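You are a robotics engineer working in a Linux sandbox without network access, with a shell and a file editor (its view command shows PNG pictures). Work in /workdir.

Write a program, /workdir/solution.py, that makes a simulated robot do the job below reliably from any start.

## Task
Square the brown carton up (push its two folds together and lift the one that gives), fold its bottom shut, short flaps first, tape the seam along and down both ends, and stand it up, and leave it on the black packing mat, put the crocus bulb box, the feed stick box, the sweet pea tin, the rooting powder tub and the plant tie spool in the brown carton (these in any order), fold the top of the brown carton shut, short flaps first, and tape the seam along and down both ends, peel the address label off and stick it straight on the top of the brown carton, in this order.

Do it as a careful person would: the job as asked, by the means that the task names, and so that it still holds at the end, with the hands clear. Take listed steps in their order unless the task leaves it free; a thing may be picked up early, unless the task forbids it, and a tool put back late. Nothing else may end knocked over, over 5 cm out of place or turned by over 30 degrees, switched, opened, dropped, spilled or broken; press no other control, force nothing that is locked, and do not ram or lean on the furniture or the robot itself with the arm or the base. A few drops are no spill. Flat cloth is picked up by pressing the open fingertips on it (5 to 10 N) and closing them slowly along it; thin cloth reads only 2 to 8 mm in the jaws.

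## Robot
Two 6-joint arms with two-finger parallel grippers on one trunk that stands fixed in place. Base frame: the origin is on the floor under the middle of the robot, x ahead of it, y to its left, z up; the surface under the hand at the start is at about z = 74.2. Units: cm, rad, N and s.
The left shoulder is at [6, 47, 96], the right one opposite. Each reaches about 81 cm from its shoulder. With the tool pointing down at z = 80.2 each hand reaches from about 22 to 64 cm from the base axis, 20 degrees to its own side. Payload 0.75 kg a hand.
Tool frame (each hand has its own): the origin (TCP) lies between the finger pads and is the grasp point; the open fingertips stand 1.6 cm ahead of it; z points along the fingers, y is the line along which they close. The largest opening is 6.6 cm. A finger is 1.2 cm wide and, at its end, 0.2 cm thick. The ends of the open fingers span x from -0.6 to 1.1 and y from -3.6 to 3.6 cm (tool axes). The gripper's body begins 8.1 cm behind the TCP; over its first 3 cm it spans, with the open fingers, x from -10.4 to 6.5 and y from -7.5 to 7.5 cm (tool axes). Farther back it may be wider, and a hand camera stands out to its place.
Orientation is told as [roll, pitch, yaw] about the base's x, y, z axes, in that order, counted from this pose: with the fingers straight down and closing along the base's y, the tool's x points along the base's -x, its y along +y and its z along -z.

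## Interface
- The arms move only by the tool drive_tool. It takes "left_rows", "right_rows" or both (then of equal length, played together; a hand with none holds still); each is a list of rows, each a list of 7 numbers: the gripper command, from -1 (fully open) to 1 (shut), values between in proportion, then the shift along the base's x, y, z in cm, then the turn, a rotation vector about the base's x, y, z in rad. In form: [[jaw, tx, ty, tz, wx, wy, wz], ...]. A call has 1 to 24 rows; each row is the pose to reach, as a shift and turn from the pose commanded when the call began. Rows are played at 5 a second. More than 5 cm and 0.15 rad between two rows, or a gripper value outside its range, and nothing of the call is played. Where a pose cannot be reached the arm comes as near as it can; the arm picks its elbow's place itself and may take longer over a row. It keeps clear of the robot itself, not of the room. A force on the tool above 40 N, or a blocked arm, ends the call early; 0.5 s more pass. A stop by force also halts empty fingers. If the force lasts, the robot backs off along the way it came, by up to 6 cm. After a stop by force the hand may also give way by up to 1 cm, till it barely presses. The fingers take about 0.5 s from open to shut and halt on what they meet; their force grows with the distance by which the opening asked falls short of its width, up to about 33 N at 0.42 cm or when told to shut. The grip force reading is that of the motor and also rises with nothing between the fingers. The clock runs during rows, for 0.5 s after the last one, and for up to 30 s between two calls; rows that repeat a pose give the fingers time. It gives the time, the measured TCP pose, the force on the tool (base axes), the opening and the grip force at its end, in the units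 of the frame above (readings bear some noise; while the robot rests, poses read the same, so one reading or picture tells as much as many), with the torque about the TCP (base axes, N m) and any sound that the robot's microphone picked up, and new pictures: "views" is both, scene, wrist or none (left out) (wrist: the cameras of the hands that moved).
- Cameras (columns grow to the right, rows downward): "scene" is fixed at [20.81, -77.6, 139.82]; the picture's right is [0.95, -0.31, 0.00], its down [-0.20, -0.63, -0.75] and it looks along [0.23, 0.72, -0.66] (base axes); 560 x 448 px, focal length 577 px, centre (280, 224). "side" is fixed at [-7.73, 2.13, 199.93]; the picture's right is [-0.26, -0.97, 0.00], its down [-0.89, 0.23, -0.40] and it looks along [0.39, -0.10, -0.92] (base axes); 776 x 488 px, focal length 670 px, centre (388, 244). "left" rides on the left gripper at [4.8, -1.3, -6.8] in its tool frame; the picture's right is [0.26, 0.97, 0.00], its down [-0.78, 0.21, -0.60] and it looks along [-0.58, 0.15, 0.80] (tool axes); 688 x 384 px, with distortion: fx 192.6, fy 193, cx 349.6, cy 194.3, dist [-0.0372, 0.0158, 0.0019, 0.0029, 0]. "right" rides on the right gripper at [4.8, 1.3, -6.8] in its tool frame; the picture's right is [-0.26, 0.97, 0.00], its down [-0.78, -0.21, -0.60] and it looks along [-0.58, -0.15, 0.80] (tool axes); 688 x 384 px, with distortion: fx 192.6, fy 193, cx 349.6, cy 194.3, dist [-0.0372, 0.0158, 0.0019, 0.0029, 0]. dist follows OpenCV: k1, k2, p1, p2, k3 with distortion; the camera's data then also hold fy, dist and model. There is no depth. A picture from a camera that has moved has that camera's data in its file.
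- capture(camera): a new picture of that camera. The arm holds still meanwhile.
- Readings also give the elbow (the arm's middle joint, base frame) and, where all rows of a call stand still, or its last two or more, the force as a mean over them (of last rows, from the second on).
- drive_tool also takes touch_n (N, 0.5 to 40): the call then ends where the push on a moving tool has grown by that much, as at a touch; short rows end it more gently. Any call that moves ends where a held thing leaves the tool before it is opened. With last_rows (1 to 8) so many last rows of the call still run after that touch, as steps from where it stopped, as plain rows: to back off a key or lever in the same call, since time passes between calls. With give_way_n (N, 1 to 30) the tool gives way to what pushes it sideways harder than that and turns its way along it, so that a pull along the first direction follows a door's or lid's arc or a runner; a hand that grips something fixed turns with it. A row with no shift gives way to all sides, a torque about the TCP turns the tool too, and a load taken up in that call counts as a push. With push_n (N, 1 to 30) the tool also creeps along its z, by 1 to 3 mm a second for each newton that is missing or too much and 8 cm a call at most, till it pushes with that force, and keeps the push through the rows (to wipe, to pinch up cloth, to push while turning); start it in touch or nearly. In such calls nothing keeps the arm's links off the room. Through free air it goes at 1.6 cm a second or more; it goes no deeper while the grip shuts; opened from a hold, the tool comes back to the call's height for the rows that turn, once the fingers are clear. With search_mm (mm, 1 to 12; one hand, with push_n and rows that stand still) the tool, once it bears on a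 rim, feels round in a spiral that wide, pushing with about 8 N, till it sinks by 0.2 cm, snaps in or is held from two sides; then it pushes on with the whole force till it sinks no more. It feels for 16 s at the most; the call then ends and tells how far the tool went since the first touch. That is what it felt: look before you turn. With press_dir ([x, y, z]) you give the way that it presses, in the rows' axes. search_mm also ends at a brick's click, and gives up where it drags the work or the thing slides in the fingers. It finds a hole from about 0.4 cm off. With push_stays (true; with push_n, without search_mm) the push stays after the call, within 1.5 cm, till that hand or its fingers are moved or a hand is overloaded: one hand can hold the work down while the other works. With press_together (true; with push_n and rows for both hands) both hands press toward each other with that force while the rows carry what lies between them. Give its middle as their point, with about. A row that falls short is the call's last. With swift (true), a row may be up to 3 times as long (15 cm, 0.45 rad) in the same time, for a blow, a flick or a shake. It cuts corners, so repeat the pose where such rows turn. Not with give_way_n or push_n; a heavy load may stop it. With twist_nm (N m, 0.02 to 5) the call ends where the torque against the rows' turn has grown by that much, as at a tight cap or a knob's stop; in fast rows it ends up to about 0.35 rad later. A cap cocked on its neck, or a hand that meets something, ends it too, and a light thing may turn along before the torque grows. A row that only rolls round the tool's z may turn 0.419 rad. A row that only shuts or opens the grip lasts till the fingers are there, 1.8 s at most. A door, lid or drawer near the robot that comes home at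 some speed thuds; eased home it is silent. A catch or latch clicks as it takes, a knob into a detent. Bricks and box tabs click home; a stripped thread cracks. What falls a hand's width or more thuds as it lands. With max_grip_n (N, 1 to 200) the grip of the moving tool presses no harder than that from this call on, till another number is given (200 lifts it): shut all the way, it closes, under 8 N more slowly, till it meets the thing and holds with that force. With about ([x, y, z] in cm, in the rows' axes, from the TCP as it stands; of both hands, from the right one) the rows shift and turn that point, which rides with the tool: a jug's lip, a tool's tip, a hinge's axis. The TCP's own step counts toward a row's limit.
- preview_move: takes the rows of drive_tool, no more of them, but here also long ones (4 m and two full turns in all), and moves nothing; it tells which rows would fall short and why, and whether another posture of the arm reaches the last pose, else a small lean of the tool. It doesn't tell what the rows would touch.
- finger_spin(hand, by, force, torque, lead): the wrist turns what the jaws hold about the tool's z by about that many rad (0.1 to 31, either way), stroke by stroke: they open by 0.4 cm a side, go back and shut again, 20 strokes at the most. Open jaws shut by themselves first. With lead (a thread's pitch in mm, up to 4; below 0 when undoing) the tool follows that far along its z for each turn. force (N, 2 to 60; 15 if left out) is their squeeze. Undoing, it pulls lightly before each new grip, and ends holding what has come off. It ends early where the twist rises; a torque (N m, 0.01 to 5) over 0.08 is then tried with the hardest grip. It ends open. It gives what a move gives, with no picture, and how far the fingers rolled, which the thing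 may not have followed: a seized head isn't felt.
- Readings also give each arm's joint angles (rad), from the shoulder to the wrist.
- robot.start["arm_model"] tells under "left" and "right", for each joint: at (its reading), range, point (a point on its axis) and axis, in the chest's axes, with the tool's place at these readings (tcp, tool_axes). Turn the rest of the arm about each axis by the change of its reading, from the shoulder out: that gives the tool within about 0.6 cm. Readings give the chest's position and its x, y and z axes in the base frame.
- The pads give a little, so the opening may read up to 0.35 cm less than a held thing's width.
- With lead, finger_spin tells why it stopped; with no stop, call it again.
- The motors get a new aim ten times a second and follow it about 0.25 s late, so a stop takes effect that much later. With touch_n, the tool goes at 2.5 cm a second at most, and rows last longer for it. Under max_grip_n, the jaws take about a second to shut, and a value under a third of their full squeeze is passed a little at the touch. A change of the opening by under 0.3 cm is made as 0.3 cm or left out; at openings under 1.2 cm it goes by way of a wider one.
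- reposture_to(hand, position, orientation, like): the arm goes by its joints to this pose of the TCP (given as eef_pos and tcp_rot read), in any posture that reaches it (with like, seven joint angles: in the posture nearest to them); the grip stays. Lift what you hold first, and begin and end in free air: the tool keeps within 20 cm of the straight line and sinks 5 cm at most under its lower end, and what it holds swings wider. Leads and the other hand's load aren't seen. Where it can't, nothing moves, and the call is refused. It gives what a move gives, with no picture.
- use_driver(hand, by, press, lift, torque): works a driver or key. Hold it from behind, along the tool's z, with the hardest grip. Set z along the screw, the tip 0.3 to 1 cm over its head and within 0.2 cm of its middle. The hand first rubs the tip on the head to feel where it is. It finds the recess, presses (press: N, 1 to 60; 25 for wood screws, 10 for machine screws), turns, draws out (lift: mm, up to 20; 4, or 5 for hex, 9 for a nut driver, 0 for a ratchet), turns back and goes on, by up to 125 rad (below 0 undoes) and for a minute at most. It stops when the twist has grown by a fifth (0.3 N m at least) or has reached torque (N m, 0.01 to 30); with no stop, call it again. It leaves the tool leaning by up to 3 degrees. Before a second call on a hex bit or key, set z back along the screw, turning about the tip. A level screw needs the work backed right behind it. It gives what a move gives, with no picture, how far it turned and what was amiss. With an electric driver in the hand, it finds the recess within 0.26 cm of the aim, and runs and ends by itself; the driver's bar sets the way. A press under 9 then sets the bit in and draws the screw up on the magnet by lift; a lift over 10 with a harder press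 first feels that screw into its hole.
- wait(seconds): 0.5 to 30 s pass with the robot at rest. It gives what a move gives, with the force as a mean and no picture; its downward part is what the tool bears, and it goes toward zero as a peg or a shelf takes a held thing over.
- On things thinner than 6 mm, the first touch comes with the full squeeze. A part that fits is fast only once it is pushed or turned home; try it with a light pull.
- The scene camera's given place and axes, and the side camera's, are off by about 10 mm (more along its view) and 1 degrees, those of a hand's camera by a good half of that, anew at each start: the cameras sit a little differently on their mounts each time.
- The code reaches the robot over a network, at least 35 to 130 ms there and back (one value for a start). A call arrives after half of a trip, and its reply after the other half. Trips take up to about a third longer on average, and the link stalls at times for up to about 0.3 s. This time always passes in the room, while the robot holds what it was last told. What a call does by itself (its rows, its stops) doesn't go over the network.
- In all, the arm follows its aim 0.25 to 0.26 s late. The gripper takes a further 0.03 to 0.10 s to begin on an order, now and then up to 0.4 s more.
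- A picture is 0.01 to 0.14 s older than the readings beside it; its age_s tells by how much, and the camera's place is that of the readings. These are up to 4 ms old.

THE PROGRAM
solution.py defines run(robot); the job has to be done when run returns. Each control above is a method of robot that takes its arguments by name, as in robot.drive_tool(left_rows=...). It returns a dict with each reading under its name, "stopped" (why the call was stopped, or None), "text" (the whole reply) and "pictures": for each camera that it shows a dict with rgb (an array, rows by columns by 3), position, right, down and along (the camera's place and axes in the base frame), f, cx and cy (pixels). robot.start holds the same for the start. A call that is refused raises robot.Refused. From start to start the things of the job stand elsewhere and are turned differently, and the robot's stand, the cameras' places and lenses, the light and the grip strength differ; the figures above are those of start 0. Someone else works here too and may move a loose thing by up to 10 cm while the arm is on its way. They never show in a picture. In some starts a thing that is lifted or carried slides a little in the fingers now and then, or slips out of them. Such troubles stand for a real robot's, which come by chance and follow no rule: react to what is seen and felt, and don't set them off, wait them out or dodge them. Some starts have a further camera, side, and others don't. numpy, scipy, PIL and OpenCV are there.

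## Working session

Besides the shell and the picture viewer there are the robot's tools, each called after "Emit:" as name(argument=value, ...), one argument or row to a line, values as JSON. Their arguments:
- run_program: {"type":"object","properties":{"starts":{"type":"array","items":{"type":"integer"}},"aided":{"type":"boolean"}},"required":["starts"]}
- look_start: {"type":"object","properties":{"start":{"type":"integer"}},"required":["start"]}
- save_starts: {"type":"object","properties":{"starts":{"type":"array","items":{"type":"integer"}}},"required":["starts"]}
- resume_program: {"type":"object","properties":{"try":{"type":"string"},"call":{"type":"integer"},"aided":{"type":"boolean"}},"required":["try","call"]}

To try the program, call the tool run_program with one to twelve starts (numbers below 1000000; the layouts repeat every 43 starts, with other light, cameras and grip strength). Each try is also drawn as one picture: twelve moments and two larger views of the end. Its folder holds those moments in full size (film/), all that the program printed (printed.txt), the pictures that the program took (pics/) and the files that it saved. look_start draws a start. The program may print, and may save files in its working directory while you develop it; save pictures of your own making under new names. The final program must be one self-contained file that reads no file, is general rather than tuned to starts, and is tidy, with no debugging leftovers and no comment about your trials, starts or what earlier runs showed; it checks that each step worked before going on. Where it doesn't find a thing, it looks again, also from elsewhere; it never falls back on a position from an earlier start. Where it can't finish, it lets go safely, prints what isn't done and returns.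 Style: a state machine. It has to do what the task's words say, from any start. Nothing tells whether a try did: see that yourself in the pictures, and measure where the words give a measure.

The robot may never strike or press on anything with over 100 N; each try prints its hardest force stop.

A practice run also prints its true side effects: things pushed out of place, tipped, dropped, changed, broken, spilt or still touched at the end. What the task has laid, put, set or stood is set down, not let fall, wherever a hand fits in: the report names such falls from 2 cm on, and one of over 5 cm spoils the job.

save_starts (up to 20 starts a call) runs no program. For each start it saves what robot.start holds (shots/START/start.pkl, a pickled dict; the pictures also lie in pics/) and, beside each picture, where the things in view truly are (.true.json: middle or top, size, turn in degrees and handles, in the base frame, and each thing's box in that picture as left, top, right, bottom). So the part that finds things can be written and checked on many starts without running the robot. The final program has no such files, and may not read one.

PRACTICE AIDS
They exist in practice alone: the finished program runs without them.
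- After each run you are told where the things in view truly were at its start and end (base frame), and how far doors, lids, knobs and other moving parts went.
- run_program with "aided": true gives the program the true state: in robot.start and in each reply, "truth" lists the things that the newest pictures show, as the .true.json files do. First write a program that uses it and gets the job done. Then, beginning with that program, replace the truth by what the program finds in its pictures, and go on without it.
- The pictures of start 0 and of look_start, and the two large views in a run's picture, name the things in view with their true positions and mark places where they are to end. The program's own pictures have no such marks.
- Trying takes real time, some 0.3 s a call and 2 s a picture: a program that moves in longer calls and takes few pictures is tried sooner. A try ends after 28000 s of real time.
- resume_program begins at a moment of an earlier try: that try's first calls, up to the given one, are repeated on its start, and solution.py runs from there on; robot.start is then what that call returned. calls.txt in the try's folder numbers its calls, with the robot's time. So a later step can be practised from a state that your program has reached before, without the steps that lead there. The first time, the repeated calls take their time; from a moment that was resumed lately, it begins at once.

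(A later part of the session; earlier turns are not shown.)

Emit:
run_program(
  starts=[43,44,46,90,48,50,52,53,54,58,56,119],
  aided=true,
)

```text
start 43: the program ran to its end; ended at 1280 s after 698 calls; force stops 0; side effects: none; picture: runs/144_start43/film.png
truly, at the start (base frame, cm): brown carton middle [38.5, -14.5, 74.4], turned -90.0 degrees; black packing mat top [38.5, -22.0, 74.2], turned 90.0 degrees; crocus bulb box middle [30.7, 15.2, 76.0], turned -66.0 degrees; brown carton inside top [34.0, -14.5, 82.0], turned -90.0 degrees; feed stick box middle [43.2, 7.0, 75.2], turned 80.0 degrees; sweet pea tin middle [52.8, 13.8, 75.1], turned -177.0 degrees; rooting powder tub middle [55.6, 5.7, 76.0], turned -179.0 degrees; plant tie spool middle [54.8, -19.5, 76.2], turned -24.0 degrees; address label middle [61.5, -32.0, 81.5], turned -90.0 degrees; brown carton back wall middle [38.5, -29.5, 75.3], turned to 178.0 degrees (shut 90.0, open 0.0); brown carton back top flap middle [47.4, -29.5, 75.3], turned to 0.0 degrees (shut 90.0, open 0.0); brown carton back bottom flap middle [29.6, -29.5, 75.3], turned to 0.0 degrees (shut 90.0, open 0.0); hanging planter middle [57.0, 26.0, 121.1], turned 90.0 degrees; brown carton left bottom flap middle [30.0, -11.0, 75.0], turned to 0.0 degrees (shut 90.0, open 0.0); red tape gun middle [42.9, -50.8, 76.9], turned 5.0 degrees; brown carton front top flap middle [47.4, -14.5, 74.4], turned to 0.0 degrees (shut 90.0, open 0.0)
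truly, at the end (base frame, cm): brown carton middle [39.7, -18.5, 79.4], turned -166.0 degrees; black packing mat top [38.5, -22.0, 74.2], turned 90.0 degrees; crocus bulb box middle [38.8, -14.8, 76.9], turned -166.0 degrees; brown carton inside top [37.8, -11.1, 75.0], turned -166.0 degrees; feed stick box middle [37.4, -7.7, 76.1], turned 12.0 degrees; sweet pea tin middle [36.8, -8.1, 78.4], turned 15.0 degrees; rooting powder tub middle [38.5, -13.9, 80.9], turned 45.0 degrees; plant tie spool middle [37.6, -7.7, 81.5], turned -70.0 degrees; address label middle [38.0, -11.1, 84.7], turned -76.0 degrees; brown carton right top flap middle [30.9, -12.9, 83.9], turned to 93.3 degrees (shut 90.0, open 0.0); brown carton right wall middle [27.2, -13.7, 79.4], turned to 92.1 degrees (shut 90.0, open 0.0); brown carton front top flap middle [38.7, -14.8, 84.5], turned to 90.3 degrees (shut 90.0, open 0.0); brown carton back top flap middle [37.4, -7.2, 84.5], turned to 90.4 degrees (shut 90.0, open 0.0); brown carton back wall middle [36.4, -3.5, 79.4], turned to 87.9 degrees (shut 90.0, open 0.0); brown carton left top flap middle [45.2, -9.0, 83.8], turned to 94.2 degrees (shut 90.0, open 0.0); hanging planter middle [57.0, 26.0, 121.1], turned 90.0 degrees
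truly, parts that move: brown carton back wall turns from 90 (shut) to 0 (open) degrees: 178 at the start, 45 to 178 on the way, 87.9 at the end; brown carton back top flap turns from 90 (shut) to 0 (open) degrees: 0 at the start, -71.9 to 90.4 on the way, 90.4 at the end; brown carton back bottom flap turns from 90 (shut) to 0 (open) degrees: 0 at the start, -1.8 to 90.5 on the way, 90 at the end; brown carton left bottom flap turns from 90 (shut) to 0 (open) degrees: 0 at the start, 0 to 160.7 on the way, 89.7 at the end; brown carton front top flap turns from 90 (shut) to 0 (open) degrees: 0 at the start, -68.4 to 90.4 on the way, 90.3 at the end; brown carton front bottom flap turns from 90 (shut) to 0 (open) degrees: 0 at the start, 0 to 90.4 on the way, 90 at the end; brown carton left wall turns from 90 (shut) to 0 (open) degrees: 2 at the start, 2 to 135 on the way, 92.1 at the end; brown carton left top flap turns from 90 (shut) to 0 (open) degrees: 0 at the start, -0.6 to 158.5 on the way, 94.2 at the end
11:16:35 make_room: an arm was stopped (stopped in row 8 (left hand): the held thing left the tool; the commanded pose is now the measured one)
 make_room: the crocus bulb box has moved
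 seal: the tape does not stick along the seam
 end #698 t1279 real 1027

start 44: the program ran to its end; ended at 527 s after 290 calls; force stops 0; side effects: none; picture: runs/144_start44/film.png
truly, at the start (base frame, cm): brown carton middle [43.5, -4.5, 74.4], turned -90.0 degrees; black packing mat top [43.5, -12.0, 74.2], turned 90.0 degrees; crocus bulb box middle [33.4, 26.6, 76.0], turned -2.0 degrees; brown carton inside top [39.0, -4.5, 82.0], turned -90.0 degrees; feed stick box middle [45.0, 17.5, 75.2], turned -87.0 degrees; sweet pea tin middle [54.8, 19.4, 75.1], turned -78.0 degrees; rooting powder tub middle [63.9, 13.9, 76.0], turned 16.0 degrees; plant tie spool middle [47.3, 27.4, 76.0], turned 109.0 degrees; address label middle [66.5, -22.0, 81.5], turned -90.0 degrees; brown carton back bottom flap middle [34.6, -19.5, 75.3], turned to 0.0 degrees (shut 90.0, open 0.0); brown carton front bottom flap middle [34.6, -4.5, 74.4], turned to 0.0 degrees (shut 90.0, open 0.0); brown carton back wall middle [43.5, -19.5, 75.3], turned to 178.0 degrees (shut 90.0, open 0.0); brown carton left bottom flap middle [35.0, -1.0, 75.0], turned to 0.0 degrees (shut 90.0, open 0.0); brown carton left wall middle [43.5, -1.0, 75.0], turned to 2.0 degrees (shut 90.0, open 0.0); brown carton back top flap middle [52.4, -19.5, 75.3], turned to 0.0 degrees (shut 90.0, open 0.0); brown carton front top flap middle [52.4, -4.5, 74.4], turned to 0.0 degrees (shut 90.0, open 0.0)
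truly, at the end (base frame, cm): brown carton middle [47.3, -5.0, 86.8], turned 151.0 degrees; black packing mat top [43.5, -12.0, 74.2], turned 90.0 degrees; crocus bulb box middle [33.4, 26.6, 76.0], turned -2.0 degrees; brown carton inside top [43.6, -11.7, 91.3], turned 151.0 degrees; feed stick box middle [45.0, 17.5, 75.2], turned -87.0 degrees; sweet pea tin middle [54.8, 19.4, 75.1], turned -78.0 degrees; rooting powder tub middle [63.9, 13.9, 76.0], turned 16.0 degrees; plant tie spool middle [47.3, 27.4, 76.0], turned 109.0 degrees; address label middle [66.5, -22.0, 81.5], turned -90.0 degrees; red tape gun middle [47.9, -41.1, 76.9], turned 4.0 degrees; hanging planter middle [62.0, 36.0, 121.1], turned 90.0 degrees; brown carton back wall middle [40.2, -18.6, 86.8], turned to 88.5 degrees (shut 90.0, open 0.0); brown carton back bottom flap middle [42.1, -15.3, 91.9], turned to 90.2 degrees (shut 90.0, open 0.0); brown carton back top flap middle [40.3, -18.6, 78.0], turned to 0.6 degrees (shut 90.0, open 0.0); brown carton left bottom flap middle [50.2, -15.5, 91.3], turned to 94.1 degrees (shut 90.0, open 0.0); brown carton right bottom flap middle [37.4, -8.2, 91.3], turned to 93.3 degrees (shut 90.0, open 0.0)
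truly, parts that move: brown carton back bottom flap turns from 90 (shut) to 0 (open) degrees: 0 at the start, -2 to 91 on the way, 90.2 at the end; brown carton front bottom flap turns from 90 (shut) to 0 (open) degrees: 0 at the start, 0 to 90.5 on the way, 90.4 at the end; brown carton back wall turns from 90 (shut) to 0 (open) degrees: 178 at the start, 45 to 178 on the way, 88.5 at the end; brown carton left bottom flap turns from 90 (shut) to 0 (open) degrees: 0 at the start, 0 to 159.2 on the way, 94.1 at the end; brown carton left wall turns from 90 (shut) to 0 (open) degrees: 2 at the start, 2 to 135 on the way, 91.5 at the end; brown carton back top flap turns from 90 (shut) to 0 (open) degrees: 0 at the start, -0.5 to 1.4 on the way, 0.6 at the end; brown carton front top flap turns from 90 (shut) to 0 (open) degrees: 0 at the start, 0 to 1.4 on the way, 0.8 at the end; brown carton left top flap turns from 90 (shut) to 0 (open) degrees: 0 at the start, 0 to 0 on the way, 0 at the end
11:16:35 seal: a long flap has sprung up
 seal: the tape does not stick to an end wall
 seal: the carton did not slide along
 seal: the carton did not slide along
 seal: the carton did not slide along
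 seal: the carton did not slide along
 Traceback Failed it did not work in 6 tries [('step', 2097)]
 end #290 t527 real 483

start 46: the program ran to its end; ended at 1235 s after 692 calls; force stops 0; side effects: none; picture: runs/144_start46/film.png
truly, at the start (base frame, cm): brown carton middle [31.6, 0.5, 74.4], turned -79.0 degrees; black packing mat top [38.5, -7.0, 74.2], turned 90.0 degrees; crocus bulb box middle [35.0, 19.3, 76.1], turned 103.0 degrees; brown carton inside top [27.3, -0.3, 82.0], turned -79.0 degrees; feed stick box middle [33.5, 36.3, 75.2], turned 9.0 degrees; sweet pea tin middle [47.6, 28.1, 75.1], turned 17.0 degrees; rooting powder tub middle [57.7, 8.9, 76.0], turned -31.0 degrees; plant tie spool middle [56.1, -9.3, 76.1], turned 132.0 degrees; address label middle [65.8, -18.9, 81.5], turned -101.0 degrees; cream windowsill pot middle [41.0, -74.0, 79.0], turned -75.0 degrees; hanging planter middle [57.0, 41.0, 121.1], turned 90.0 degrees; terracotta windowsill pot middle [55.0, -74.0, 79.0], turned -75.0 degrees; slate windowsill pot middle [40.5, -88.0, 79.0], turned -75.0 degrees; brown carton left top flap middle [39.3, 5.6, 75.0], turned to 0.0 degrees (shut 90.0, open 0.0); brown carton left wall middle [31.0, 4.0, 75.0], turned to 2.0 degrees (shut 90.0, open 0.0); brown carton front top flap middle [40.4, 2.2, 74.4], turned to 0.0 degrees (shut 90.0, open 0.0)
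truly, at the end (base frame, cm): brown carton middle [40.1, -3.4, 79.4], turned -164.0 degrees; black packing mat top [38.5, -7.0, 74.2], turned 90.0 degrees; crocus bulb box middle [38.4, 0.0, 76.8], turned 14.0 degrees; brown carton inside top [38.1, 4.0, 75.0], turned -164.0 degrees; feed stick box middle [36.8, 7.3, 76.1], turned -165.0 degrees; sweet pea tin middle [36.5, 6.5, 78.4], turned -166.0 degrees; rooting powder tub middle [38.6, 1.0, 80.8], turned -167.0 degrees; plant tie spool middle [36.8, 6.7, 81.5], turned 116.0 degrees; address label middle [38.8, 3.6, 84.7], turned -74.0 degrees; brown carton right top flap middle [31.3, 1.9, 83.8], turned to 94.4 degrees (shut 90.0, open 0.0); brown carton right wall middle [27.6, 1.1, 79.4], turned to 92.2 degrees (shut 90.0, open 0.0); brown carton front top flap middle [39.1, 0.2, 84.5], turned to 90.3 degrees (shut 90.0, open 0.0); brown carton back top flap middle [37.6, 7.8, 84.5], turned to 90.4 degrees (shut 90.0, open 0.0); brown carton back wall middle [36.6, 11.5, 79.4], turned to 87.8 degrees (shut 90.0, open 0.0); brown carton left top flap middle [45.4, 6.2, 83.9], turned to 93.7 degrees (shut 90.0, open 0.0); brown carton front bottom flap middle [39.1, 0.2, 74.4], turned to 90.0 degrees (shut 90.0, open 0.0)
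truly, parts that move: brown carton left top flap turns from 90 (shut) to 0 (open) degrees: 0 at the start, -0.2 to 157.8 on the way, 93.7 at the end; brown carton left wall turns from 90 (shut) to 0 (open) degrees: 2 at the start, 2 to 134.9 on the way, 92.2 at the end; brown carton front top flap turns from 90 (shut) to 0 (open) degrees: 0 at the start, -71.9 to 90.5 on the way, 90.3 at the end; brown carton right wall turns from 90 (shut) to 0 (open) degrees: 2 at the start, 2 to 92.4 on the way, 92.2 at the end; brown carton back wall turns from 90 (shut) to 0 (open) degrees: 178 at the start, 45.1 to 178 on the way, 87.8 at the end; brown carton back bottom flap turns from 90 (shut) to 0 (open) degrees: 0 at the start, -2 to 91.2 on the way, 90 at the end; brown carton right top flap turns from 90 (shut) to 0 (open) degrees: -0 at the start, -0 to 159.4 on the way, 94.4 at the end; brown carton back top flap turns from 90 (shut) to 0 (open) degrees: 0 at the start, -73.3 to 90.4 on the way, 90.4 at the end
11:16:35 square_up: a finger slipped over a fold
 seal: a long flap has sprung up
 pack: the feed stick box has moved
 end #692 t1235 real 968

start 90: the program ran to its end; ended at 1294 s after 699 calls; force stops 0; side effects: none; picture: runs/144_start90/film.png
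truly, at the start (base frame, cm): brown carton middle [33.5, -14.1, 74.4], turned -88.0 degrees; black packing mat top [38.5, -17.0, 74.2], turned 90.0 degrees; crocus bulb box middle [31.0, 9.3, 76.1], turned 113.0 degrees; brown carton inside top [29.0, -14.2, 82.0], turned -88.0 degrees; feed stick box middle [39.9, 25.0, 75.2], turned 160.0 degrees; sweet pea tin middle [42.6, 14.3, 75.1], turned 2.0 degrees; rooting powder tub middle [55.3, 2.0, 76.1], turned 94.0 degrees; plant tie spool middle [57.0, -12.4, 76.0], turned -43.0 degrees; address label middle [57.7, -27.8, 81.5], turned -86.0 degrees; brown carton front top flap middle [42.4, -13.8, 74.4], turned to 0.0 degrees (shut 90.0, open 0.0); brown carton left wall middle [33.4, -10.6, 75.0], turned to 2.0 degrees (shut 90.0, open 0.0); brown carton left top flap middle [41.9, -10.3, 75.0], turned to 0.0 degrees (shut 90.0, open 0.0); brown carton back wall middle [34.0, -29.1, 75.3], turned to 178.0 degrees (shut 90.0, open 0.0); brown carton back top flap middle [42.9, -28.8, 75.3], turned to 0.0 degrees (shut 90.0, open 0.0); brown carton front bottom flap middle [24.6, -14.4, 74.4], turned to 0.0 degrees (shut 90.0, open 0.0); brown carton left bottom flap middle [24.9, -10.9, 75.0], turned to 0.0 degrees (shut 90.0, open 0.0)
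truly, at the end (base frame, cm): brown carton middle [40.5, -13.5, 79.4], turned -165.0 degrees; black packing mat top [38.5, -17.0, 74.2], turned 90.0 degrees; crocus bulb box middle [39.3, -9.6, 76.9], turned 17.0 degrees; feed stick box middle [37.4, -3.0, 76.1], turned 15.0 degrees; sweet pea tin middle [37.2, -3.3, 78.4], turned -162.0 degrees; rooting powder tub middle [39.4, -8.9, 80.9], turned -11.0 degrees; plant tie spool middle [38.2, -2.9, 81.5], turned -59.0 degrees; address label middle [38.1, -6.1, 84.7], turned -75.0 degrees; brown carton right top flap middle [31.7, -8.1, 84.0], turned to 92.4 degrees (shut 90.0, open 0.0); brown carton right wall middle [28.0, -9.0, 79.4], turned to 91.8 degrees (shut 90.0, open 0.0); brown carton front top flap middle [39.5, -9.8, 84.5], turned to 90.3 degrees (shut 90.0, open 0.0); brown carton back top flap middle [38.0, -2.3, 84.5], turned to 90.4 degrees (shut 90.0, open 0.0); brown carton back wall middle [36.9, 1.4, 79.4], turned to 88.2 degrees (shut 90.0, open 0.0); brown carton left top flap middle [45.8, -4.0, 83.7], turned to 95.5 degrees (shut 90.0, open 0.0); hanging planter middle [57.0, 31.0, 121.1], turned 90.0 degrees; brown carton front bottom flap middle [39.5, -9.8, 74.4], turned to 90.0 degrees (shut 90.0, open 0.0)
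truly, parts that move: brown carton front top flap turns from 90 (shut) to 0 (open) degrees: 0 at the start, -70.6 to 90.4 on the way, 90.3 at the end; brown carton left wall turns from 90 (shut) to 0 (open) degrees: 2 at the start, 2 to 135 on the way, 91.8 at the end; brown carton left top flap turns from 90 (shut) to 0 (open) degrees: 0 at the start, -0.5 to 160.2 on the way, 95.5 at the end; brown carton back wall turns from 90 (shut) to 0 (open) degrees: 178 at the start, 45 to 178 on the way, 88.2 at the end; brown carton back top flap turns from 90 (shut) to 0 (open) degrees: 0 at the start, -71.1 to 90.5 on the way, 90.4 at the end; brown carton front bottom flap turns from 90 (shut) to 0 (open) degrees: 0 at the start, 0 to 90.5 on the way, 90 at the end; brown carton left bottom flap turns from 90 (shut) to 0 (open) degrees: 0 at the start, 0 to 159.6 on the way, 89.7 at the end; brown carton back bottom flap turns from 90 (shut) to 0 (open) degrees: 0 at the start, -2.1 to 91.6 on the way, 90 at the end
11:17:00 seal: a long flap has sprung up
 seal: the tape does not stick to an end wall
 end #699 t1293 real 1011

start 48: the program ran to its end; ended at 1002 s after 526 calls; force stops 0; side effects: none; picture: runs/144_start48/film.png
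truly, at the start (base frame, cm): brown carton middle [34.9, -6.2, 74.4], turned -96.0 degrees; black packing mat top [38.5, -12.0, 74.2], turned 90.0 degrees; crocus bulb box middle [30.2, 16.4, 76.0], turned -65.0 degrees; brown carton inside top [30.5, -5.8, 82.0], turned -96.0 degrees; feed stick box middle [44.6, 15.3, 75.3], turned 50.0 degrees; sweet pea tin middle [55.5, -7.7, 75.2], turned -153.0 degrees; rooting powder tub middle [55.2, 12.7, 76.0], turned 79.0 degrees; plant tie spool middle [56.0, 2.3, 76.1], turned -165.0 degrees; address label middle [59.4, -24.1, 81.5], turned -99.0 degrees; brown carton back wall middle [33.4, -21.2, 75.3], turned to 178.0 degrees (shut 90.0, open 0.0); brown carton back bottom flap middle [24.6, -20.3, 75.3], turned to 0.0 degrees (shut 90.0, open 0.0); brown carton left wall middle [35.2, -2.7, 75.0], turned to 2.0 degrees (shut 90.0, open 0.0); brown carton back top flap middle [42.3, -22.0, 75.3], turned to 0.0 degrees (shut 90.0, open 0.0); brown carton left bottom flap middle [26.8, -1.9, 75.0], turned to 0.0 degrees (shut 90.0, open 0.0); brown carton front bottom flap middle [26.0, -5.4, 74.4], turned to 0.0 degrees (shut 90.0, open 0.0); brown carton left top flap middle [43.7, -3.6, 75.0], turned to 0.0 degrees (shut 90.0, open 0.0)
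truly, at the end (base frame, cm): brown carton middle [45.5, -5.6, 86.8], turned 149.0 degrees; black packing mat top [38.5, -12.0, 74.2], turned 90.0 degrees; crocus bulb box middle [36.1, 25.0, 76.0], turned -36.0 degrees; brown carton inside top [41.6, -12.2, 91.3], turned 149.0 degrees; feed stick box middle [44.6, 15.3, 75.3], turned 50.0 degrees; sweet pea tin middle [41.9, 34.3, 75.1], turned -20.0 degrees; rooting powder tub middle [55.2, 12.7, 76.0], turned 79.0 degrees; plant tie spool middle [56.3, 2.2, 76.1], turned -163.0 degrees; address label middle [59.4, -24.1, 81.5], turned -99.0 degrees; hanging planter middle [57.0, 36.0, 121.1], turned 90.0 degrees; brown carton back wall middle [37.7, -18.9, 86.8], turned to 89.3 degrees (shut 90.0, open 0.0); red tape gun middle [50.0, -42.7, 76.9], turned -3.0 degrees; brown carton back bottom flap middle [39.7, -15.6, 91.9], turned to 90.3 degrees (shut 90.0, open 0.0); tube plug middle [49.6, 59.4, 74.7], turned -90.0 degrees; brown carton back top flap middle [37.8, -18.9, 78.0], turned to 0.2 degrees (shut 90.0, open 0.0); brown carton left bottom flap middle [47.9, -16.1, 91.2], turned to 94.7 degrees (shut 90.0, open 0.0)
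truly, parts that move: brown carton back wall turns from 90 (shut) to 0 (open) degrees: 178 at the start, 45 to 178 on the way, 89.3 at the end; brown carton back bottom flap turns from 90 (shut) to 0 (open) degrees: 0 at the start, -1.8 to 91.2 on the way, 90.3 at the end; brown carton left wall turns from 90 (shut) to 0 (open) degrees: 2 at the start, 2 to 135 on the way, 90.7 at the end; brown carton back top flap turns from 90 (shut) to 0 (open) degrees: 0 at the start, -0.4 to 1.7 on the way, 0.2 at the end; brown carton left bottom flap turns from 90 (shut) to 0 (open) degrees: 0 at the start, 0 to 159.9 on the way, 94.7 at the end; brown carton front bottom flap turns from 90 (shut) to 0 (open) degrees: 0 at the start, 0 to 90.6 on the way, 90.5 at the end; brown carton left top flap turns from 90 (shut) to 0 (open) degrees: 0 at the start, 0 to 0 on the way, 0 at the end; brown carton front top flap turns from 90 (shut) to 0 (open) degrees: 0 at the start, -0.5 to 1.2 on the way, -0 at the end
11:17:00 seal: the tape does not stick to an end wall
 seal: the tape does not stick to an end wall
 seal: the tape does not stick to an end wall
 seal: the tape does not stick to an end wall
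 seal: the tape does not stick to an end wall
 seal: the carton did not slide along
 Traceback Failed it did not work in 6 tries [('step', 2097)]
 end #526 t1002 real 828

start 50: the program ran to its end; ended at 579 s after 339 calls; force stops 0; side effects: none; picture: runs/144_start50/film.png
truly, at the start (base frame, cm): black packing mat top [43.5, -17.0, 74.2], turned 90.0 degrees; crocus bulb box middle [34.0, 21.5, 76.0], turned -70.0 degrees; brown carton inside top [40.7, -7.7, 82.0], turned -96.0 degrees; feed stick box middle [44.7, 14.8, 75.2], turned 83.0 degrees; sweet pea tin middle [31.9, 10.6, 75.1], turned 169.0 degrees; rooting powder tub middle [60.3, 17.2, 76.0], turned -147.0 degrees; plant tie spool middle [60.0, -9.8, 76.1], turned -87.0 degrees; address label middle [66.2, -27.8, 81.5], turned -89.0 degrees; brown carton back bottom flap middle [34.8, -22.2, 75.3], turned to 0.0 degrees (shut 90.0, open 0.0); brown carton back wall middle [43.6, -23.1, 75.3], turned to 178.0 degrees (shut 90.0, open 0.0); brown carton right bottom flap middle [34.8, -25.8, 74.6], turned to -0.0 degrees (shut 90.0, open 0.0); brown carton right wall middle [43.3, -26.6, 74.6], turned to 2.0 degrees (shut 90.0, open 0.0); brown carton front bottom flap middle [36.3, -7.3, 74.4], turned to 0.0 degrees (shut 90.0, open 0.0); brown carton back top flap middle [52.5, -24.0, 75.3], turned to 0.0 degrees (shut 90.0, open 0.0); brown carton left bottom flap middle [37.0, -3.8, 75.0], turned to 0.0 degrees (shut 90.0, open 0.0); brown carton left wall middle [45.4, -4.7, 75.0], turned to 2.0 degrees (shut 90.0, open 0.0)
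truly, at the end (base frame, cm): brown carton middle [47.2, -5.0, 86.8], turned 150.0 degrees; black packing mat top [43.5, -17.0, 74.2], turned 90.0 degrees; crocus bulb box middle [34.0, 29.4, 76.0], turned -32.0 degrees; brown carton inside top [43.4, -11.6, 91.3], turned 150.0 degrees; feed stick box middle [44.7, 14.8, 75.2], turned 83.0 degrees; sweet pea tin middle [45.8, 32.4, 75.1], turned 160.0 degrees; rooting powder tub middle [60.3, 17.2, 76.0], turned -147.0 degrees; plant tie spool middle [52.5, 23.3, 76.0], turned 5.0 degrees; address label middle [66.2, -27.8, 81.5], turned -89.0 degrees; red tape gun middle [45.1, -48.6, 76.9], turned -6.0 degrees; brown carton back wall middle [40.0, -18.6, 86.8], turned to 87.6 degrees (shut 90.0, open 0.0); hanging planter middle [62.0, 31.0, 121.1], turned 90.0 degrees; brown carton back bottom flap middle [42.0, -15.3, 91.9], turned to 90.0 degrees (shut 90.0, open 0.0); brown carton back top flap middle [40.1, -18.5, 78.0], turned to 0.7 degrees (shut 90.0, open 0.0); tube plug middle [54.6, 54.4, 74.7], turned -90.0 degrees; brown carton left bottom flap middle [49.9, -15.6, 91.3], turned to 93.4 degrees (shut 90.0, open 0.0)
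truly, parts that move: brown carton back bottom flap turns from 90 (shut) to 0 (open) degrees: 0 at the start, -2 to 90.5 on the way, 90 at the end; brown carton back wall turns from 90 (shut) to 0 (open) degrees: 178 at the start, 45.4 to 178 on the way, 87.6 at the end; brown carton right bottom flap turns from 90 (shut) to 0 (open) degrees: -0 at the start, -0 to 159.3 on the way, 94.1 at the end; brown carton right wall turns from 90 (shut) to 0 (open) degrees: 2 at the start, 2 to 134.6 on the way, 92.4 at the end; brown carton front bottom flap turns from 90 (shut) to 0 (open) degrees: 0 at the start, 0 to 90.5 on the way, 90.4 at the end; brown carton back top flap turns from 90 (shut) to 0 (open) degrees: 0 at the start, -1 to 1.6 on the way, 0.7 at the end; brown carton left bottom flap turns from 90 (shut) to 0 (open) degrees: 0 at the start, 0 to 158.4 on the way, 93.4 at the end; brown carton left wall turns from 90 (shut) to 0 (open) degrees: 2 at the start, 2 to 134.6 on the way, 92.4 at the end
11:16:58 seal: the tape does not stick to an end wall
 seal: the carton did not slide along
 seal: the carton did not slide along
 seal: the carton did not slide along
 seal: the carton did not slide along
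 seal: the carton did not slide along
 Traceback Failed it did not work in 6 tries [('step', 2097)]
 end #339 t579 real 530

start 52: the program ran to its end; ended at 1913 s after 1013 calls; force stops 0; side effects: none; picture: runs/144_start52/film.png
truly, at the start (base frame, cm): brown carton middle [43.5, 0.5, 74.4], turned -90.0 degrees; black packing mat top [43.5, -7.0, 74.2], turned 90.0 degrees; crocus bulb box middle [34.0, 24.7, 76.0], turned 116.0 degrees; brown carton inside top [39.0, 0.5, 82.0], turned -90.0 degrees; feed stick box middle [46.3, 31.3, 75.2], turned -90.0 degrees; sweet pea tin middle [55.9, 26.1, 75.1], turned -70.0 degrees; rooting powder tub middle [63.9, 21.2, 76.0], turned -90.0 degrees; plant tie spool middle [64.1, 12.9, 76.0], turned -165.0 degrees; address label middle [66.5, -17.0, 81.5], turned -90.0 degrees; hanging planter middle [62.0, 41.0, 121.1], turned 90.0 degrees; brown carton back bottom flap middle [34.6, -14.5, 75.3], turned to 0.0 degrees (shut 90.0, open 0.0); brown carton back wall middle [43.5, -14.5, 75.3], turned to 178.0 degrees (shut 90.0, open 0.0); brown carton front bottom flap middle [34.6, 0.5, 74.4], turned to 0.0 degrees (shut 90.0, open 0.0); brown carton left bottom flap middle [35.0, 4.0, 75.0], turned to 0.0 degrees (shut 90.0, open 0.0); brown carton left wall middle [43.5, 4.0, 75.0], turned to 2.0 degrees (shut 90.0, open 0.0); brown carton back top flap middle [52.4, -14.5, 75.3], turned to 0.0 degrees (shut 90.0, open 0.0)
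truly, at the end (base frame, cm): brown carton middle [44.6, -3.3, 79.4], turned -164.0 degrees; black packing mat top [43.5, -7.0, 74.2], turned 90.0 degrees; crocus bulb box middle [43.5, 0.3, 76.9], turned 16.0 degrees; brown carton inside top [42.5, 4.0, 75.0], turned -164.0 degrees; feed stick box middle [42.3, 7.3, 76.1], turned -167.0 degrees; sweet pea tin middle [42.2, 6.8, 78.4], turned -164.0 degrees; rooting powder tub middle [43.1, 1.0, 80.9], turned -168.0 degrees; plant tie spool middle [42.6, 7.1, 81.5], turned 88.0 degrees; address label middle [43.2, 3.7, 84.7], turned -75.0 degrees; brown carton right top flap middle [35.7, 2.0, 84.0], turned to 92.3 degrees (shut 90.0, open 0.0); brown carton right wall middle [32.0, 1.1, 79.4], turned to 91.7 degrees (shut 90.0, open 0.0); brown carton front top flap middle [43.6, 0.3, 84.5], turned to 90.3 degrees (shut 90.0, open 0.0); brown carton back top flap middle [41.9, 7.9, 84.5], turned to 90.4 degrees (shut 90.0, open 0.0); brown carton back wall middle [40.9, 11.6, 79.4], turned to 88.3 degrees (shut 90.0, open 0.0); brown carton left top flap middle [49.8, 6.2, 83.8], turned to 95.1 degrees (shut 90.0, open 0.0); hanging planter middle [62.0, 41.0, 121.1], turned 90.0 degrees
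truly, parts that move: brown carton back bottom flap turns from 90 (shut) to 0 (open) degrees: 0 at the start, -2.2 to 90.9 on the way, 90 at the end; brown carton back wall turns from 90 (shut) to 0 (open) degrees: 178 at the start, 45 to 178 on the way, 88.3 at the end; brown carton front bottom flap turns from 90 (shut) to 0 (open) degrees: 0 at the start, 0 to 90.7 on the way, 90 at the end; brown carton left bottom flap turns from 90 (shut) to 0 (open) degrees: 0 at the start, 0 to 161 on the way, 89.7 at the end; brown carton left wall turns from 90 (shut) to 0 (open) degrees: 2 at the start, 2 to 135 on the way, 91.7 at the end; brown carton back top flap turns from 90 (shut) to 0 (open) degrees: 0 at the start, -72.4 to 90.5 on the way, 90.4 at the end; brown carton left top flap turns from 90 (shut) to 0 (open) degrees: 0 at the start, -0.5 to 160.2 on the way, 95.1 at the end; brown carton right bottom flap turns from 90 (shut) to 0 (open) degrees: -0 at the start, -0 to 158.1 on the way, 89.7 at the end
11:16:35 seal: the tape gun sits askew in the hand
 seal: a long flap has sprung up
 seal: the tape gun sits askew in the hand
 seal: the tape does not stick to an end wall
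 seal: the tape does not stick to an end wall
 seal: the tape does not stick along the seam
 seal: the tape does not stick to an end wall
 seal: the tape does not stick to an end wall
 end #1013 t1912 real 1406

start 53: the program ran to its end; ended at 1222 s after 649 calls; force stops 0; side effects: none; picture: runs/144_start53/film.png
truly, at the start (base frame, cm): brown carton middle [38.5, -9.5, 74.4], turned -90.0 degrees; black packing mat top [38.5, -17.0, 74.2], turned 90.0 degrees; crocus bulb box middle [31.0, 12.0, 76.0], turned -87.0 degrees; brown carton inside top [34.0, -9.5, 82.0], turned -90.0 degrees; feed stick box middle [40.1, 20.9, 75.2], turned 173.0 degrees; sweet pea tin middle [49.3, 7.8, 75.2], turned 139.0 degrees; rooting powder tub middle [39.4, 11.2, 76.0], turned -33.0 degrees; plant tie spool middle [58.2, 9.9, 76.0], turned 96.0 degrees; address label middle [61.5, -27.0, 81.5], turned -90.0 degrees; brown carton back wall middle [38.5, -24.5, 75.3], turned to 178.0 degrees (shut 90.0, open 0.0); hanging planter middle [57.0, 31.0, 121.1], turned 90.0 degrees; brown carton back bottom flap middle [29.6, -24.5, 75.3], turned to 0.0 degrees (shut 90.0, open 0.0); brown carton right wall middle [38.5, -28.0, 74.6], turned to 2.0 degrees (shut 90.0, open 0.0); brown carton right bottom flap middle [30.0, -28.0, 74.6], turned to -0.0 degrees (shut 90.0, open 0.0); brown carton back top flap middle [47.4, -24.5, 75.3], turned to 0.0 degrees (shut 90.0, open 0.0); brown carton right top flap middle [47.0, -28.0, 74.6], turned to -0.0 degrees (shut 90.0, open 0.0)
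truly, at the end (base frame, cm): brown carton middle [39.8, -14.0, 79.4], turned -165.0 degrees; black packing mat top [38.5, -17.0, 74.2], turned 90.0 degrees; crocus bulb box middle [38.6, -10.6, 76.9], turned -165.0 degrees; brown carton inside top [37.8, -6.6, 75.0], turned -165.0 degrees; feed stick box middle [36.4, -3.0, 76.1], turned 16.0 degrees; sweet pea tin middle [37.1, -3.8, 78.4], turned 17.0 degrees; rooting powder tub middle [38.9, -9.2, 80.9], turned -137.0 degrees; plant tie spool middle [37.9, -3.2, 81.5], turned -39.0 degrees; address label middle [38.2, -7.1, 84.7], turned -75.0 degrees; brown carton right top flap middle [31.0, -8.6, 84.0], turned to 91.2 degrees (shut 90.0, open 0.0); brown carton right wall middle [27.3, -9.4, 79.4], turned to 92.0 degrees (shut 90.0, open 0.0); brown carton front top flap middle [38.8, -10.3, 84.5], turned to 90.3 degrees (shut 90.0, open 0.0); brown carton back top flap middle [37.3, -2.7, 84.5], turned to 90.4 degrees (shut 90.0, open 0.0); brown carton back wall middle [36.3, 1.0, 79.4], turned to 88.0 degrees (shut 90.0, open 0.0); brown carton left top flap middle [45.2, -4.4, 83.8], turned to 94.5 degrees (shut 90.0, open 0.0); hanging planter middle [57.0, 31.0, 121.1], turned 90.0 degrees
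truly, parts that move: brown carton back wall turns from 90 (shut) to 0 (open) degrees: 178 at the start, 45 to 178 on the way, 88 at the end; brown carton back bottom flap turns from 90 (shut) to 0 (open) degrees: 0 at the start, -2.6 to 90.9 on the way, 90 at the end; brown carton right wall turns from 90 (shut) to 0 (open) degrees: 2 at the start, 2 to 135 on the way, 92 at the end; brown carton right bottom flap turns from 90 (shut) to 0 (open) degrees: -0 at the start, -0 to 155.9 on the way, 89.7 at the end; brown carton back top flap turns from 90 (shut) to 0 (open) degrees: 0 at the start, -71.4 to 90.5 on the way, 90.4 at the end; brown carton right top flap turns from 90 (shut) to 0 (open) degrees: -0 at the start, -0 to 153 on the way, 91.2 at the end; brown carton front bottom flap turns from 90 (shut) to 0 (open) degrees: 0 at the start, -1.1 to 90.5 on the way, 90 at the end; brown carton left bottom flap turns from 90 (shut) to 0 (open) degrees: 0 at the start, 0 to 160 on the way, 89.7 at the end
11:17:22 seal: a long flap has sprung up
 pack: an arm was stopped (stopped in row 3 (left hand): the held thing left the tool; the commanded pose is now the measured one)
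 pack: the right arm cannot reach [30. 14. 76.]
 pack: the rooting powder tub has moved
 pack: the rooting powder tub has moved
 end #649 t1222 real 959

start 54: the program ran to its end; ended at 1389 s after 731 calls; force stops 0; side effects: none; picture: runs/144_start54/film.png
truly, at the start (base frame, cm): brown carton middle [33.7, -2.2, 74.4], turned -74.0 degrees; black packing mat top [38.5, -7.0, 74.2], turned 90.0 degrees; crocus bulb box middle [32.8, 30.0, 76.0], turned 114.0 degrees; brown carton inside top [29.4, -3.4, 82.0], turned -74.0 degrees; feed stick box middle [41.5, 19.4, 75.2], turned 166.0 degrees; sweet pea tin middle [56.0, 31.2, 75.1], turned 73.0 degrees; rooting powder tub middle [57.5, 20.6, 76.0], turned -120.0 degrees; plant tie spool middle [56.3, 9.5, 76.0], turned 111.0 degrees; address label middle [64.1, -21.3, 81.5], turned -87.0 degrees; hanging planter middle [57.0, 41.0, 121.1], turned 90.0 degrees; brown carton back wall middle [37.7, -16.6, 75.3], turned to 178.0 degrees (shut 90.0, open 0.0); brown carton back bottom flap middle [29.1, -19.0, 75.3], turned to 0.0 degrees (shut 90.0, open 0.0); brown carton front bottom flap middle [25.1, -4.6, 74.4], turned to 0.0 degrees (shut 90.0, open 0.0); brown carton left wall middle [32.7, 1.2, 75.0], turned to 2.0 degrees (shut 90.0, open 0.0); brown carton back top flap middle [46.3, -14.2, 75.3], turned to 0.0 degrees (shut 90.0, open 0.0); brown carton left bottom flap middle [24.5, -1.1, 75.0], turned to 0.0 degrees (shut 90.0, open 0.0)
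truly, at the end (base frame, cm): brown carton middle [37.2, -19.1, 79.4], turned 146.0 degrees; black packing mat top [38.5, -7.0, 74.2], turned 90.0 degrees; crocus bulb box middle [38.8, -15.2, 76.8], turned -32.0 degrees; feed stick box middle [42.7, -9.4, 76.1], turned -33.0 degrees; sweet pea tin middle [42.2, -9.6, 78.4], turned 148.0 degrees; rooting powder tub middle [39.1, -14.8, 80.8], turned 118.0 degrees; plant tie spool middle [42.5, -9.2, 81.5], turned -13.0 degrees; address label middle [64.1, -21.3, 81.5], turned -87.0 degrees; hanging planter middle [57.0, 41.0, 121.1], turned 90.0 degrees; red tape gun middle [47.8, -40.2, 76.9], turned -2.0 degrees; cream windowsill pot middle [41.0, -74.0, 79.0], turned -75.0 degrees; brown carton front top flap middle [39.3, -15.9, 84.5], turned to 90.3 degrees (shut 90.0, open 0.0); brown carton left top flap middle [47.9, -16.8, 83.8], turned to 94.0 degrees (shut 90.0, open 0.0); tube plug middle [49.6, 64.4, 74.7], turned -90.0 degrees; brown carton left wall middle [51.0, -19.0, 79.4], turned to 92.1 degrees (shut 90.0, open 0.0); terracotta windowsill pot middle [55.0, -74.0, 79.0], turned -75.0 degrees
truly, parts that move: brown carton back wall turns from 90 (shut) to 0 (open) degrees: 178 at the start, 45.1 to 178 on the way, 87.9 at the end; brown carton back bottom flap turns from 90 (shut) to 0 (open) degrees: 0 at the start, -1 to 90.6 on the way, 90 at the end; brown carton front bottom flap turns from 90 (shut) to 0 (open) degrees: 0 at the start, 0 to 90.6 on the way, 90 at the end; brown carton left wall turns from 90 (shut) to 0 (open) degrees: 2 at the start, 2 to 134.9 on the way, 92.1 at the end; brown carton back top flap turns from 90 (shut) to 0 (open) degrees: 0 at the start, -68.8 to 90.5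 on the way, 90.3 at the end; brown carton left bottom flap turns from 90 (shut) to 0 (open) degrees: 0 at the start, 0 to 157.4 on the way, 89.7 at the end; brown carton left top flap turns from 90 (shut) to 0 (open) degrees: 0 at the start, -1 to 159.3 on the way, 94 at the end; brown carton front top flap turns from 90 (shut) to 0 (open) degrees: 0 at the start, -73 to 90.4 on the way, 90.3 at the end
11:16:59 seal: the tape does not stick along the seam
 seal: the tape does not stick to an end wall
 seal: the tape does not stick to an end wall
 seal: the carton did not slide along
 seal: the carton did not slide along
 seal: the carton did not slide along
 seal: the carton did not slide along
 Traceback Failed it did not work in 6 tries [('step', 2097)]
 end #731 t1389 real 1111

start 58: the program ran to its end; ended at 1144 s after 618 calls; force stops 0; side effects: none; picture: runs/144_start58/film.png
truly, at the start (base frame, cm): brown carton middle [42.8, -7.2, 74.4], turned -87.0 degrees; black packing mat top [43.5, -12.0, 74.2], turned 90.0 degrees; crocus bulb box middle [33.0, 23.3, 76.0], turned -69.0 degrees; brown carton inside top [38.4, -7.4, 82.0], turned -87.0 degrees; feed stick box middle [45.7, 23.7, 75.2], turned -76.0 degrees; sweet pea tin middle [55.0, 21.0, 75.1], turned -99.0 degrees; rooting powder tub middle [61.6, 9.3, 76.0], turned -155.0 degrees; plant tie spool middle [44.2, 11.7, 76.1], turned 0.0 degrees; address label middle [64.8, -23.1, 81.5], turned -106.0 degrees; brown carton left bottom flap middle [34.2, -4.1, 75.0], turned to 0.0 degrees (shut 90.0, open 0.0); brown carton front bottom flap middle [34.0, -7.6, 74.4], turned to 0.0 degrees (shut 90.0, open 0.0); brown carton left wall middle [42.7, -3.7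, 75.0], turned to 2.0 degrees (shut 90.0, open 0.0); brown carton back bottom flap middle [34.6, -22.6, 75.3], turned to 0.0 degrees (shut 90.0, open 0.0); brown carton back wall middle [43.5, -22.2, 75.3], turned to 178.0 degrees (shut 90.0, open 0.0); brown carton right bottom flap middle [35.2, -26.1, 74.6], turned to -0.0 degrees (shut 90.0, open 0.0); brown carton left top flap middle [51.2, -3.3, 75.0], turned to 0.0 degrees (shut 90.0, open 0.0)
truly, at the end (base frame, cm): brown carton middle [45.2, -8.0, 79.4], turned -165.0 degrees; black packing mat top [43.5, -12.0, 74.2], turned 90.0 degrees; crocus bulb box middle [43.8, -4.5, 76.9], turned -161.0 degrees; brown carton inside top [43.2, -0.6, 75.0], turned -165.0 degrees; feed stick box middle [41.2, 3.4, 76.1], turned -163.0 degrees; sweet pea tin middle [41.6, 2.3, 78.4], turned -164.0 degrees; rooting powder tub middle [42.3, -3.6, 80.9], turned 166.0 degrees; plant tie spool middle [41.2, 2.8, 81.5], turned -104.0 degrees; address label middle [43.5, -0.9, 84.7], turned -74.0 degrees; brown carton right top flap middle [36.2, -2.5, 83.9], turned to 92.9 degrees (shut 90.0, open 0.0); brown carton right wall middle [32.5, -3.4, 79.4], turned to 90.9 degrees (shut 90.0, open 0.0); brown carton front top flap middle [44.2, -4.3, 84.5], turned to 90.4 degrees (shut 90.0, open 0.0); brown carton back top flap middle [42.5, 3.3, 84.5], turned to 90.5 degrees (shut 90.0, open 0.0); brown carton back wall middle [41.5, 6.9, 79.4], turned to 89.1 degrees (shut 90.0, open 0.0); hanging planter middle [62.0, 36.0, 121.1], turned 90.0 degrees; brown carton left top flap middle [50.5, 1.5, 83.7], turned to 96.4 degrees (shut 90.0, open 0.0)
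truly, parts that move: brown carton left bottom flap turns from 90 (shut) to 0 (open) degrees: 0 at the start, 0 to 159.6 on the way, 89.7 at the end; brown carton front bottom flap turns from 90 (shut) to 0 (open) degrees: 0 at the start, 0 to 90.7 on the way, 90 at the end; brown carton left wall turns from 90 (shut) to 0 (open) degrees: 2 at the start, 2 to 135 on the way, 90.9 at the end; brown carton back bottom flap turns from 90 (shut) to 0 (open) degrees: 0 at the start, -0.8 to 91.4 on the way, 90 at the end; brown carton back wall turns from 90 (shut) to 0 (open) degrees: 178 at the start, 45 to 178 on the way, 89.1 at the end; brown carton right bottom flap turns from 90 (shut) to 0 (open) degrees: -0 at the start, -0 to 160.1 on the way, 89.7 at the end; brown carton left top flap turns from 90 (shut) to 0 (open) degrees: 0 at the start, -0.3 to 161.5 on the way, 96.4 at the end; brown carton right wall turns from 90 (shut) to 0 (open) degrees: 2 at the start, 2 to 135 on the way, 90.9 at the end
11:17:27 seal: a long flap has sprung up
 pack: the plant tie spool is not where it was
 end #618 t1143 real 942

start 56: the program ran to its end; ended at 687 s after 353 calls; force stops 0; side effects: none; picture: runs/144_start56/film.png
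truly, at the start (base frame, cm): brown carton middle [40.4, -4.4, 74.4], turned -74.0 degrees; black packing mat top [43.5, -2.0, 74.2], turned 90.0 degrees; crocus bulb box middle [31.6, 24.7, 76.1], turned -94.0 degrees; brown carton inside top [36.2, -5.6, 82.0], turned -74.0 degrees; feed stick box middle [51.0, 30.7, 75.2], turned -121.0 degrees; sweet pea tin middle [34.2, 40.8, 75.1], turned 73.0 degrees; rooting powder tub middle [61.8, 25.8, 76.0], turned -72.0 degrees; plant tie spool middle [62.0, 15.4, 76.0], turned -32.0 degrees; address label middle [69.8, -16.1, 81.5], turned -82.0 degrees; hanging planter middle [62.0, 46.0, 121.1], turned 90.0 degrees; brown carton left bottom flap middle [31.3, -3.3, 75.0], turned to 0.0 degrees (shut 90.0, open 0.0); brown carton left wall middle [39.5, -1.0, 75.0], turned to 2.0 degrees (shut 90.0, open 0.0); brown carton front bottom flap middle [31.9, -6.8, 74.4], turned to 0.0 degrees (shut 90.0, open 0.0); brown carton left top flap middle [47.7, 1.3, 75.0], turned to 0.0 degrees (shut 90.0, open 0.0); brown carton front top flap middle [49.0, -2.0, 74.4], turned to 0.0 degrees (shut 90.0, open 0.0); brown carton back bottom flap middle [36.0, -21.2, 75.3], turned to 0.0 degrees (shut 90.0, open 0.0)
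truly, at the end (base frame, cm): brown carton middle [46.6, -4.8, 86.8], turned 150.0 degrees; black packing mat top [43.5, -2.0, 74.2], turned 90.0 degrees; crocus bulb box middle [31.6, 24.7, 76.1], turned -94.0 degrees; brown carton inside top [42.8, -11.4, 91.3], turned 150.0 degrees; feed stick box middle [51.0, 30.7, 75.2], turned -121.0 degrees; sweet pea tin middle [34.2, 40.8, 75.1], turned 73.0 degrees; rooting powder tub middle [61.8, 25.8, 76.0], turned -72.0 degrees; plant tie spool middle [62.0, 15.4, 76.0], turned -32.0 degrees; address label middle [69.8, -16.1, 81.5], turned -82.0 degrees; hanging planter middle [62.0, 46.0, 121.1], turned 90.0 degrees; brown carton back wall middle [39.6, -18.4, 86.8], turned to 87.6 degrees (shut 90.0, open 0.0); cream windowsill pot middle [46.0, -69.0, 79.0], turned -75.0 degrees; brown carton back bottom flap middle [41.5, -15.1, 91.9], turned to 90.1 degrees (shut 90.0, open 0.0); red tape gun middle [52.1, -33.7, 76.9], turned 9.0 degrees; brown carton back top flap middle [39.6, -18.4, 78.0], turned to 0.5 degrees (shut 90.0, open 0.0); brown carton left bottom flap middle [49.5, -15.4, 91.2], turned to 95.4 degrees (shut 90.0, open 0.0)
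truly, parts that move: brown carton left bottom flap turns from 90 (shut) to 0 (open) degrees: 0 at the start, 0 to 160.9 on the way, 95.4 at the end; brown carton left wall turns from 90 (shut) to 0 (open) degrees: 2 at the start, 2 to 134.7 on the way, 92.4 at the end; brown carton front bottom flap turns from 90 (shut) to 0 (open) degrees: 0 at the start, 0 to 90.7 on the way, 90.4 at the end; brown carton left top flap turns from 90 (shut) to 0 (open) degrees: 0 at the start, 0 to 0 on the way, 0 at the end; brown carton front top flap turns from 90 (shut) to 0 (open) degrees: 0 at the start, 0 to 1.8 on the way, 1 at the end; brown carton back bottom flap turns from 90 (shut) to 0 (open) degrees: 0 at the start, -2.5 to 90.9 on the way, 90.1 at the end; brown carton back wall turns from 90 (shut) to 0 (open) degrees: 178 at the start, 45.3 to 178 on the way, 87.6 at the end; brown carton back top flap turns from 90 (shut) to 0 (open) degrees: 0 at the start, -1.3 to 2.1 on the way, 0.5 at the end
11:17:27 seal: a long flap has sprung up
 seal: the tape gun sits askew in the hand
 seal: the tape does not stick to an end wall
 seal: the tape does not stick to an end wall
 seal: the carton did not slide along
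 seal: the carton did not slide along
 Traceback Failed it did not work in 6 tries [('step', 2097)]
 end #353 t687 real 585

start 119: the program ran to its end; ended at 1138 s after 605 calls; force stops 0; side effects: none; picture: runs/144_start119/film.png
truly, at the start (base frame, cm): brown carton middle [32.4, -9.3, 74.4], turned -87.0 degrees; black packing mat top [38.5, -7.0, 74.2], turned 90.0 degrees; crocus bulb box middle [30.1, 32.7, 76.0], turned -86.0 degrees; brown carton inside top [28.0, -9.5, 82.0], turned -87.0 degrees; feed stick box middle [38.9, 23.7, 75.2], turned -78.0 degrees; sweet pea tin middle [48.6, 21.8, 75.1], turned -119.0 degrees; rooting powder tub middle [58.0, 9.4, 76.0], turned 161.0 degrees; plant tie spool middle [54.8, -5.5, 76.2], turned 98.0 degrees; address label middle [58.1, -17.0, 81.5], turned -96.0 degrees; hanging planter middle [57.0, 41.0, 121.1], turned 90.0 degrees; brown carton left wall middle [32.3, -5.8, 75.0], turned to 2.0 degrees (shut 90.0, open 0.0); brown carton back wall middle [33.1, -24.3, 75.3], turned to 178.0 degrees (shut 90.0, open 0.0); brown carton left bottom flap middle [23.8, -6.2, 75.0], turned to 0.0 degrees (shut 90.0, open 0.0); brown carton left top flap middle [40.8, -5.4, 75.0], turned to 0.0 degrees (shut 90.0, open 0.0); brown carton front bottom flap middle [23.6, -9.8, 74.4], turned to 0.0 degrees (shut 90.0, open 0.0); brown carton front top flap middle [41.3, -8.9, 74.4], turned to 0.0 degrees (shut 90.0, open 0.0)
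truly, at the end (base frame, cm): brown carton middle [39.7, -3.5, 79.4], turned -165.0 degrees; black packing mat top [38.5, -7.0, 74.2], turned 90.0 degrees; crocus bulb box middle [38.9, 0.3, 76.9], turned -165.0 degrees; brown carton inside top [37.7, 3.9, 75.0], turned -165.0 degrees; feed stick box middle [37.2, 7.1, 76.1], turned -167.0 degrees; sweet pea tin middle [36.8, 6.8, 78.4], turned -166.0 degrees; rooting powder tub middle [38.1, 1.1, 80.9], turned 54.0 degrees; plant tie spool middle [37.1, 7.1, 81.5], turned -9.0 degrees; address label middle [37.8, 3.7, 84.7], turned -75.0 degrees; brown carton right top flap middle [30.9, 1.9, 84.0], turned to 91.0 degrees (shut 90.0, open 0.0); brown carton right wall middle [27.2, 1.1, 79.4], turned to 92.2 degrees (shut 90.0, open 0.0); brown carton front top flap middle [38.7, 0.1, 84.5], turned to 90.2 degrees (shut 90.0, open 0.0); brown carton back top flap middle [37.2, 7.8, 84.5], turned to 90.3 degrees (shut 90.0, open 0.0); brown carton back wall middle [36.2, 11.4, 79.4], turned to 87.8 degrees (shut 90.0, open 0.0); brown carton left top flap middle [45.0, 6.0, 83.8], turned to 94.1 degrees (shut 90.0, open 0.0); hanging planter middle [57.0, 41.0, 121.1], turned 90.0 degrees
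truly, parts that move: brown carton left wall turns from 90 (shut) to 0 (open) degrees: 2 at the start, 2 to 134.6 on the way, 92.2 at the end; brown carton back wall turns from 90 (shut) to 0 (open) degrees: 178 at the start, 45.4 to 178 on the way, 87.8 at the end; brown carton left bottom flap turns from 90 (shut) to 0 (open) degrees: 0 at the start, 0 to 156.9 on the way, 89.7 at the end; brown carton left top flap turns from 90 (shut) to 0 (open) degrees: 0 at the start, -0.3 to 157.9 on the way, 94.1 at the end; brown carton front bottom flap turns from 90 (shut) to 0 (open) degrees: 0 at the start, 0 to 90.5 on the way, 90 at the end; brown carton front top flap turns from 90 (shut) to 0 (open) degrees: 0 at the start, -70.1 to 90.4 on the way, 90.2 at the end; brown carton right wall turns from 90 (shut) to 0 (open) degrees: 2 at the start, 2 to 134.6 on the way, 92.2 at the end; brown carton back top flap turns from 90 (shut) to 0 (open) degrees: 0 at the start, -71.9 to 90.4 on the way, 90.3 at the end
11:17:24 seal: a long flap has sprung up
 end #605 t1138 real 931
```

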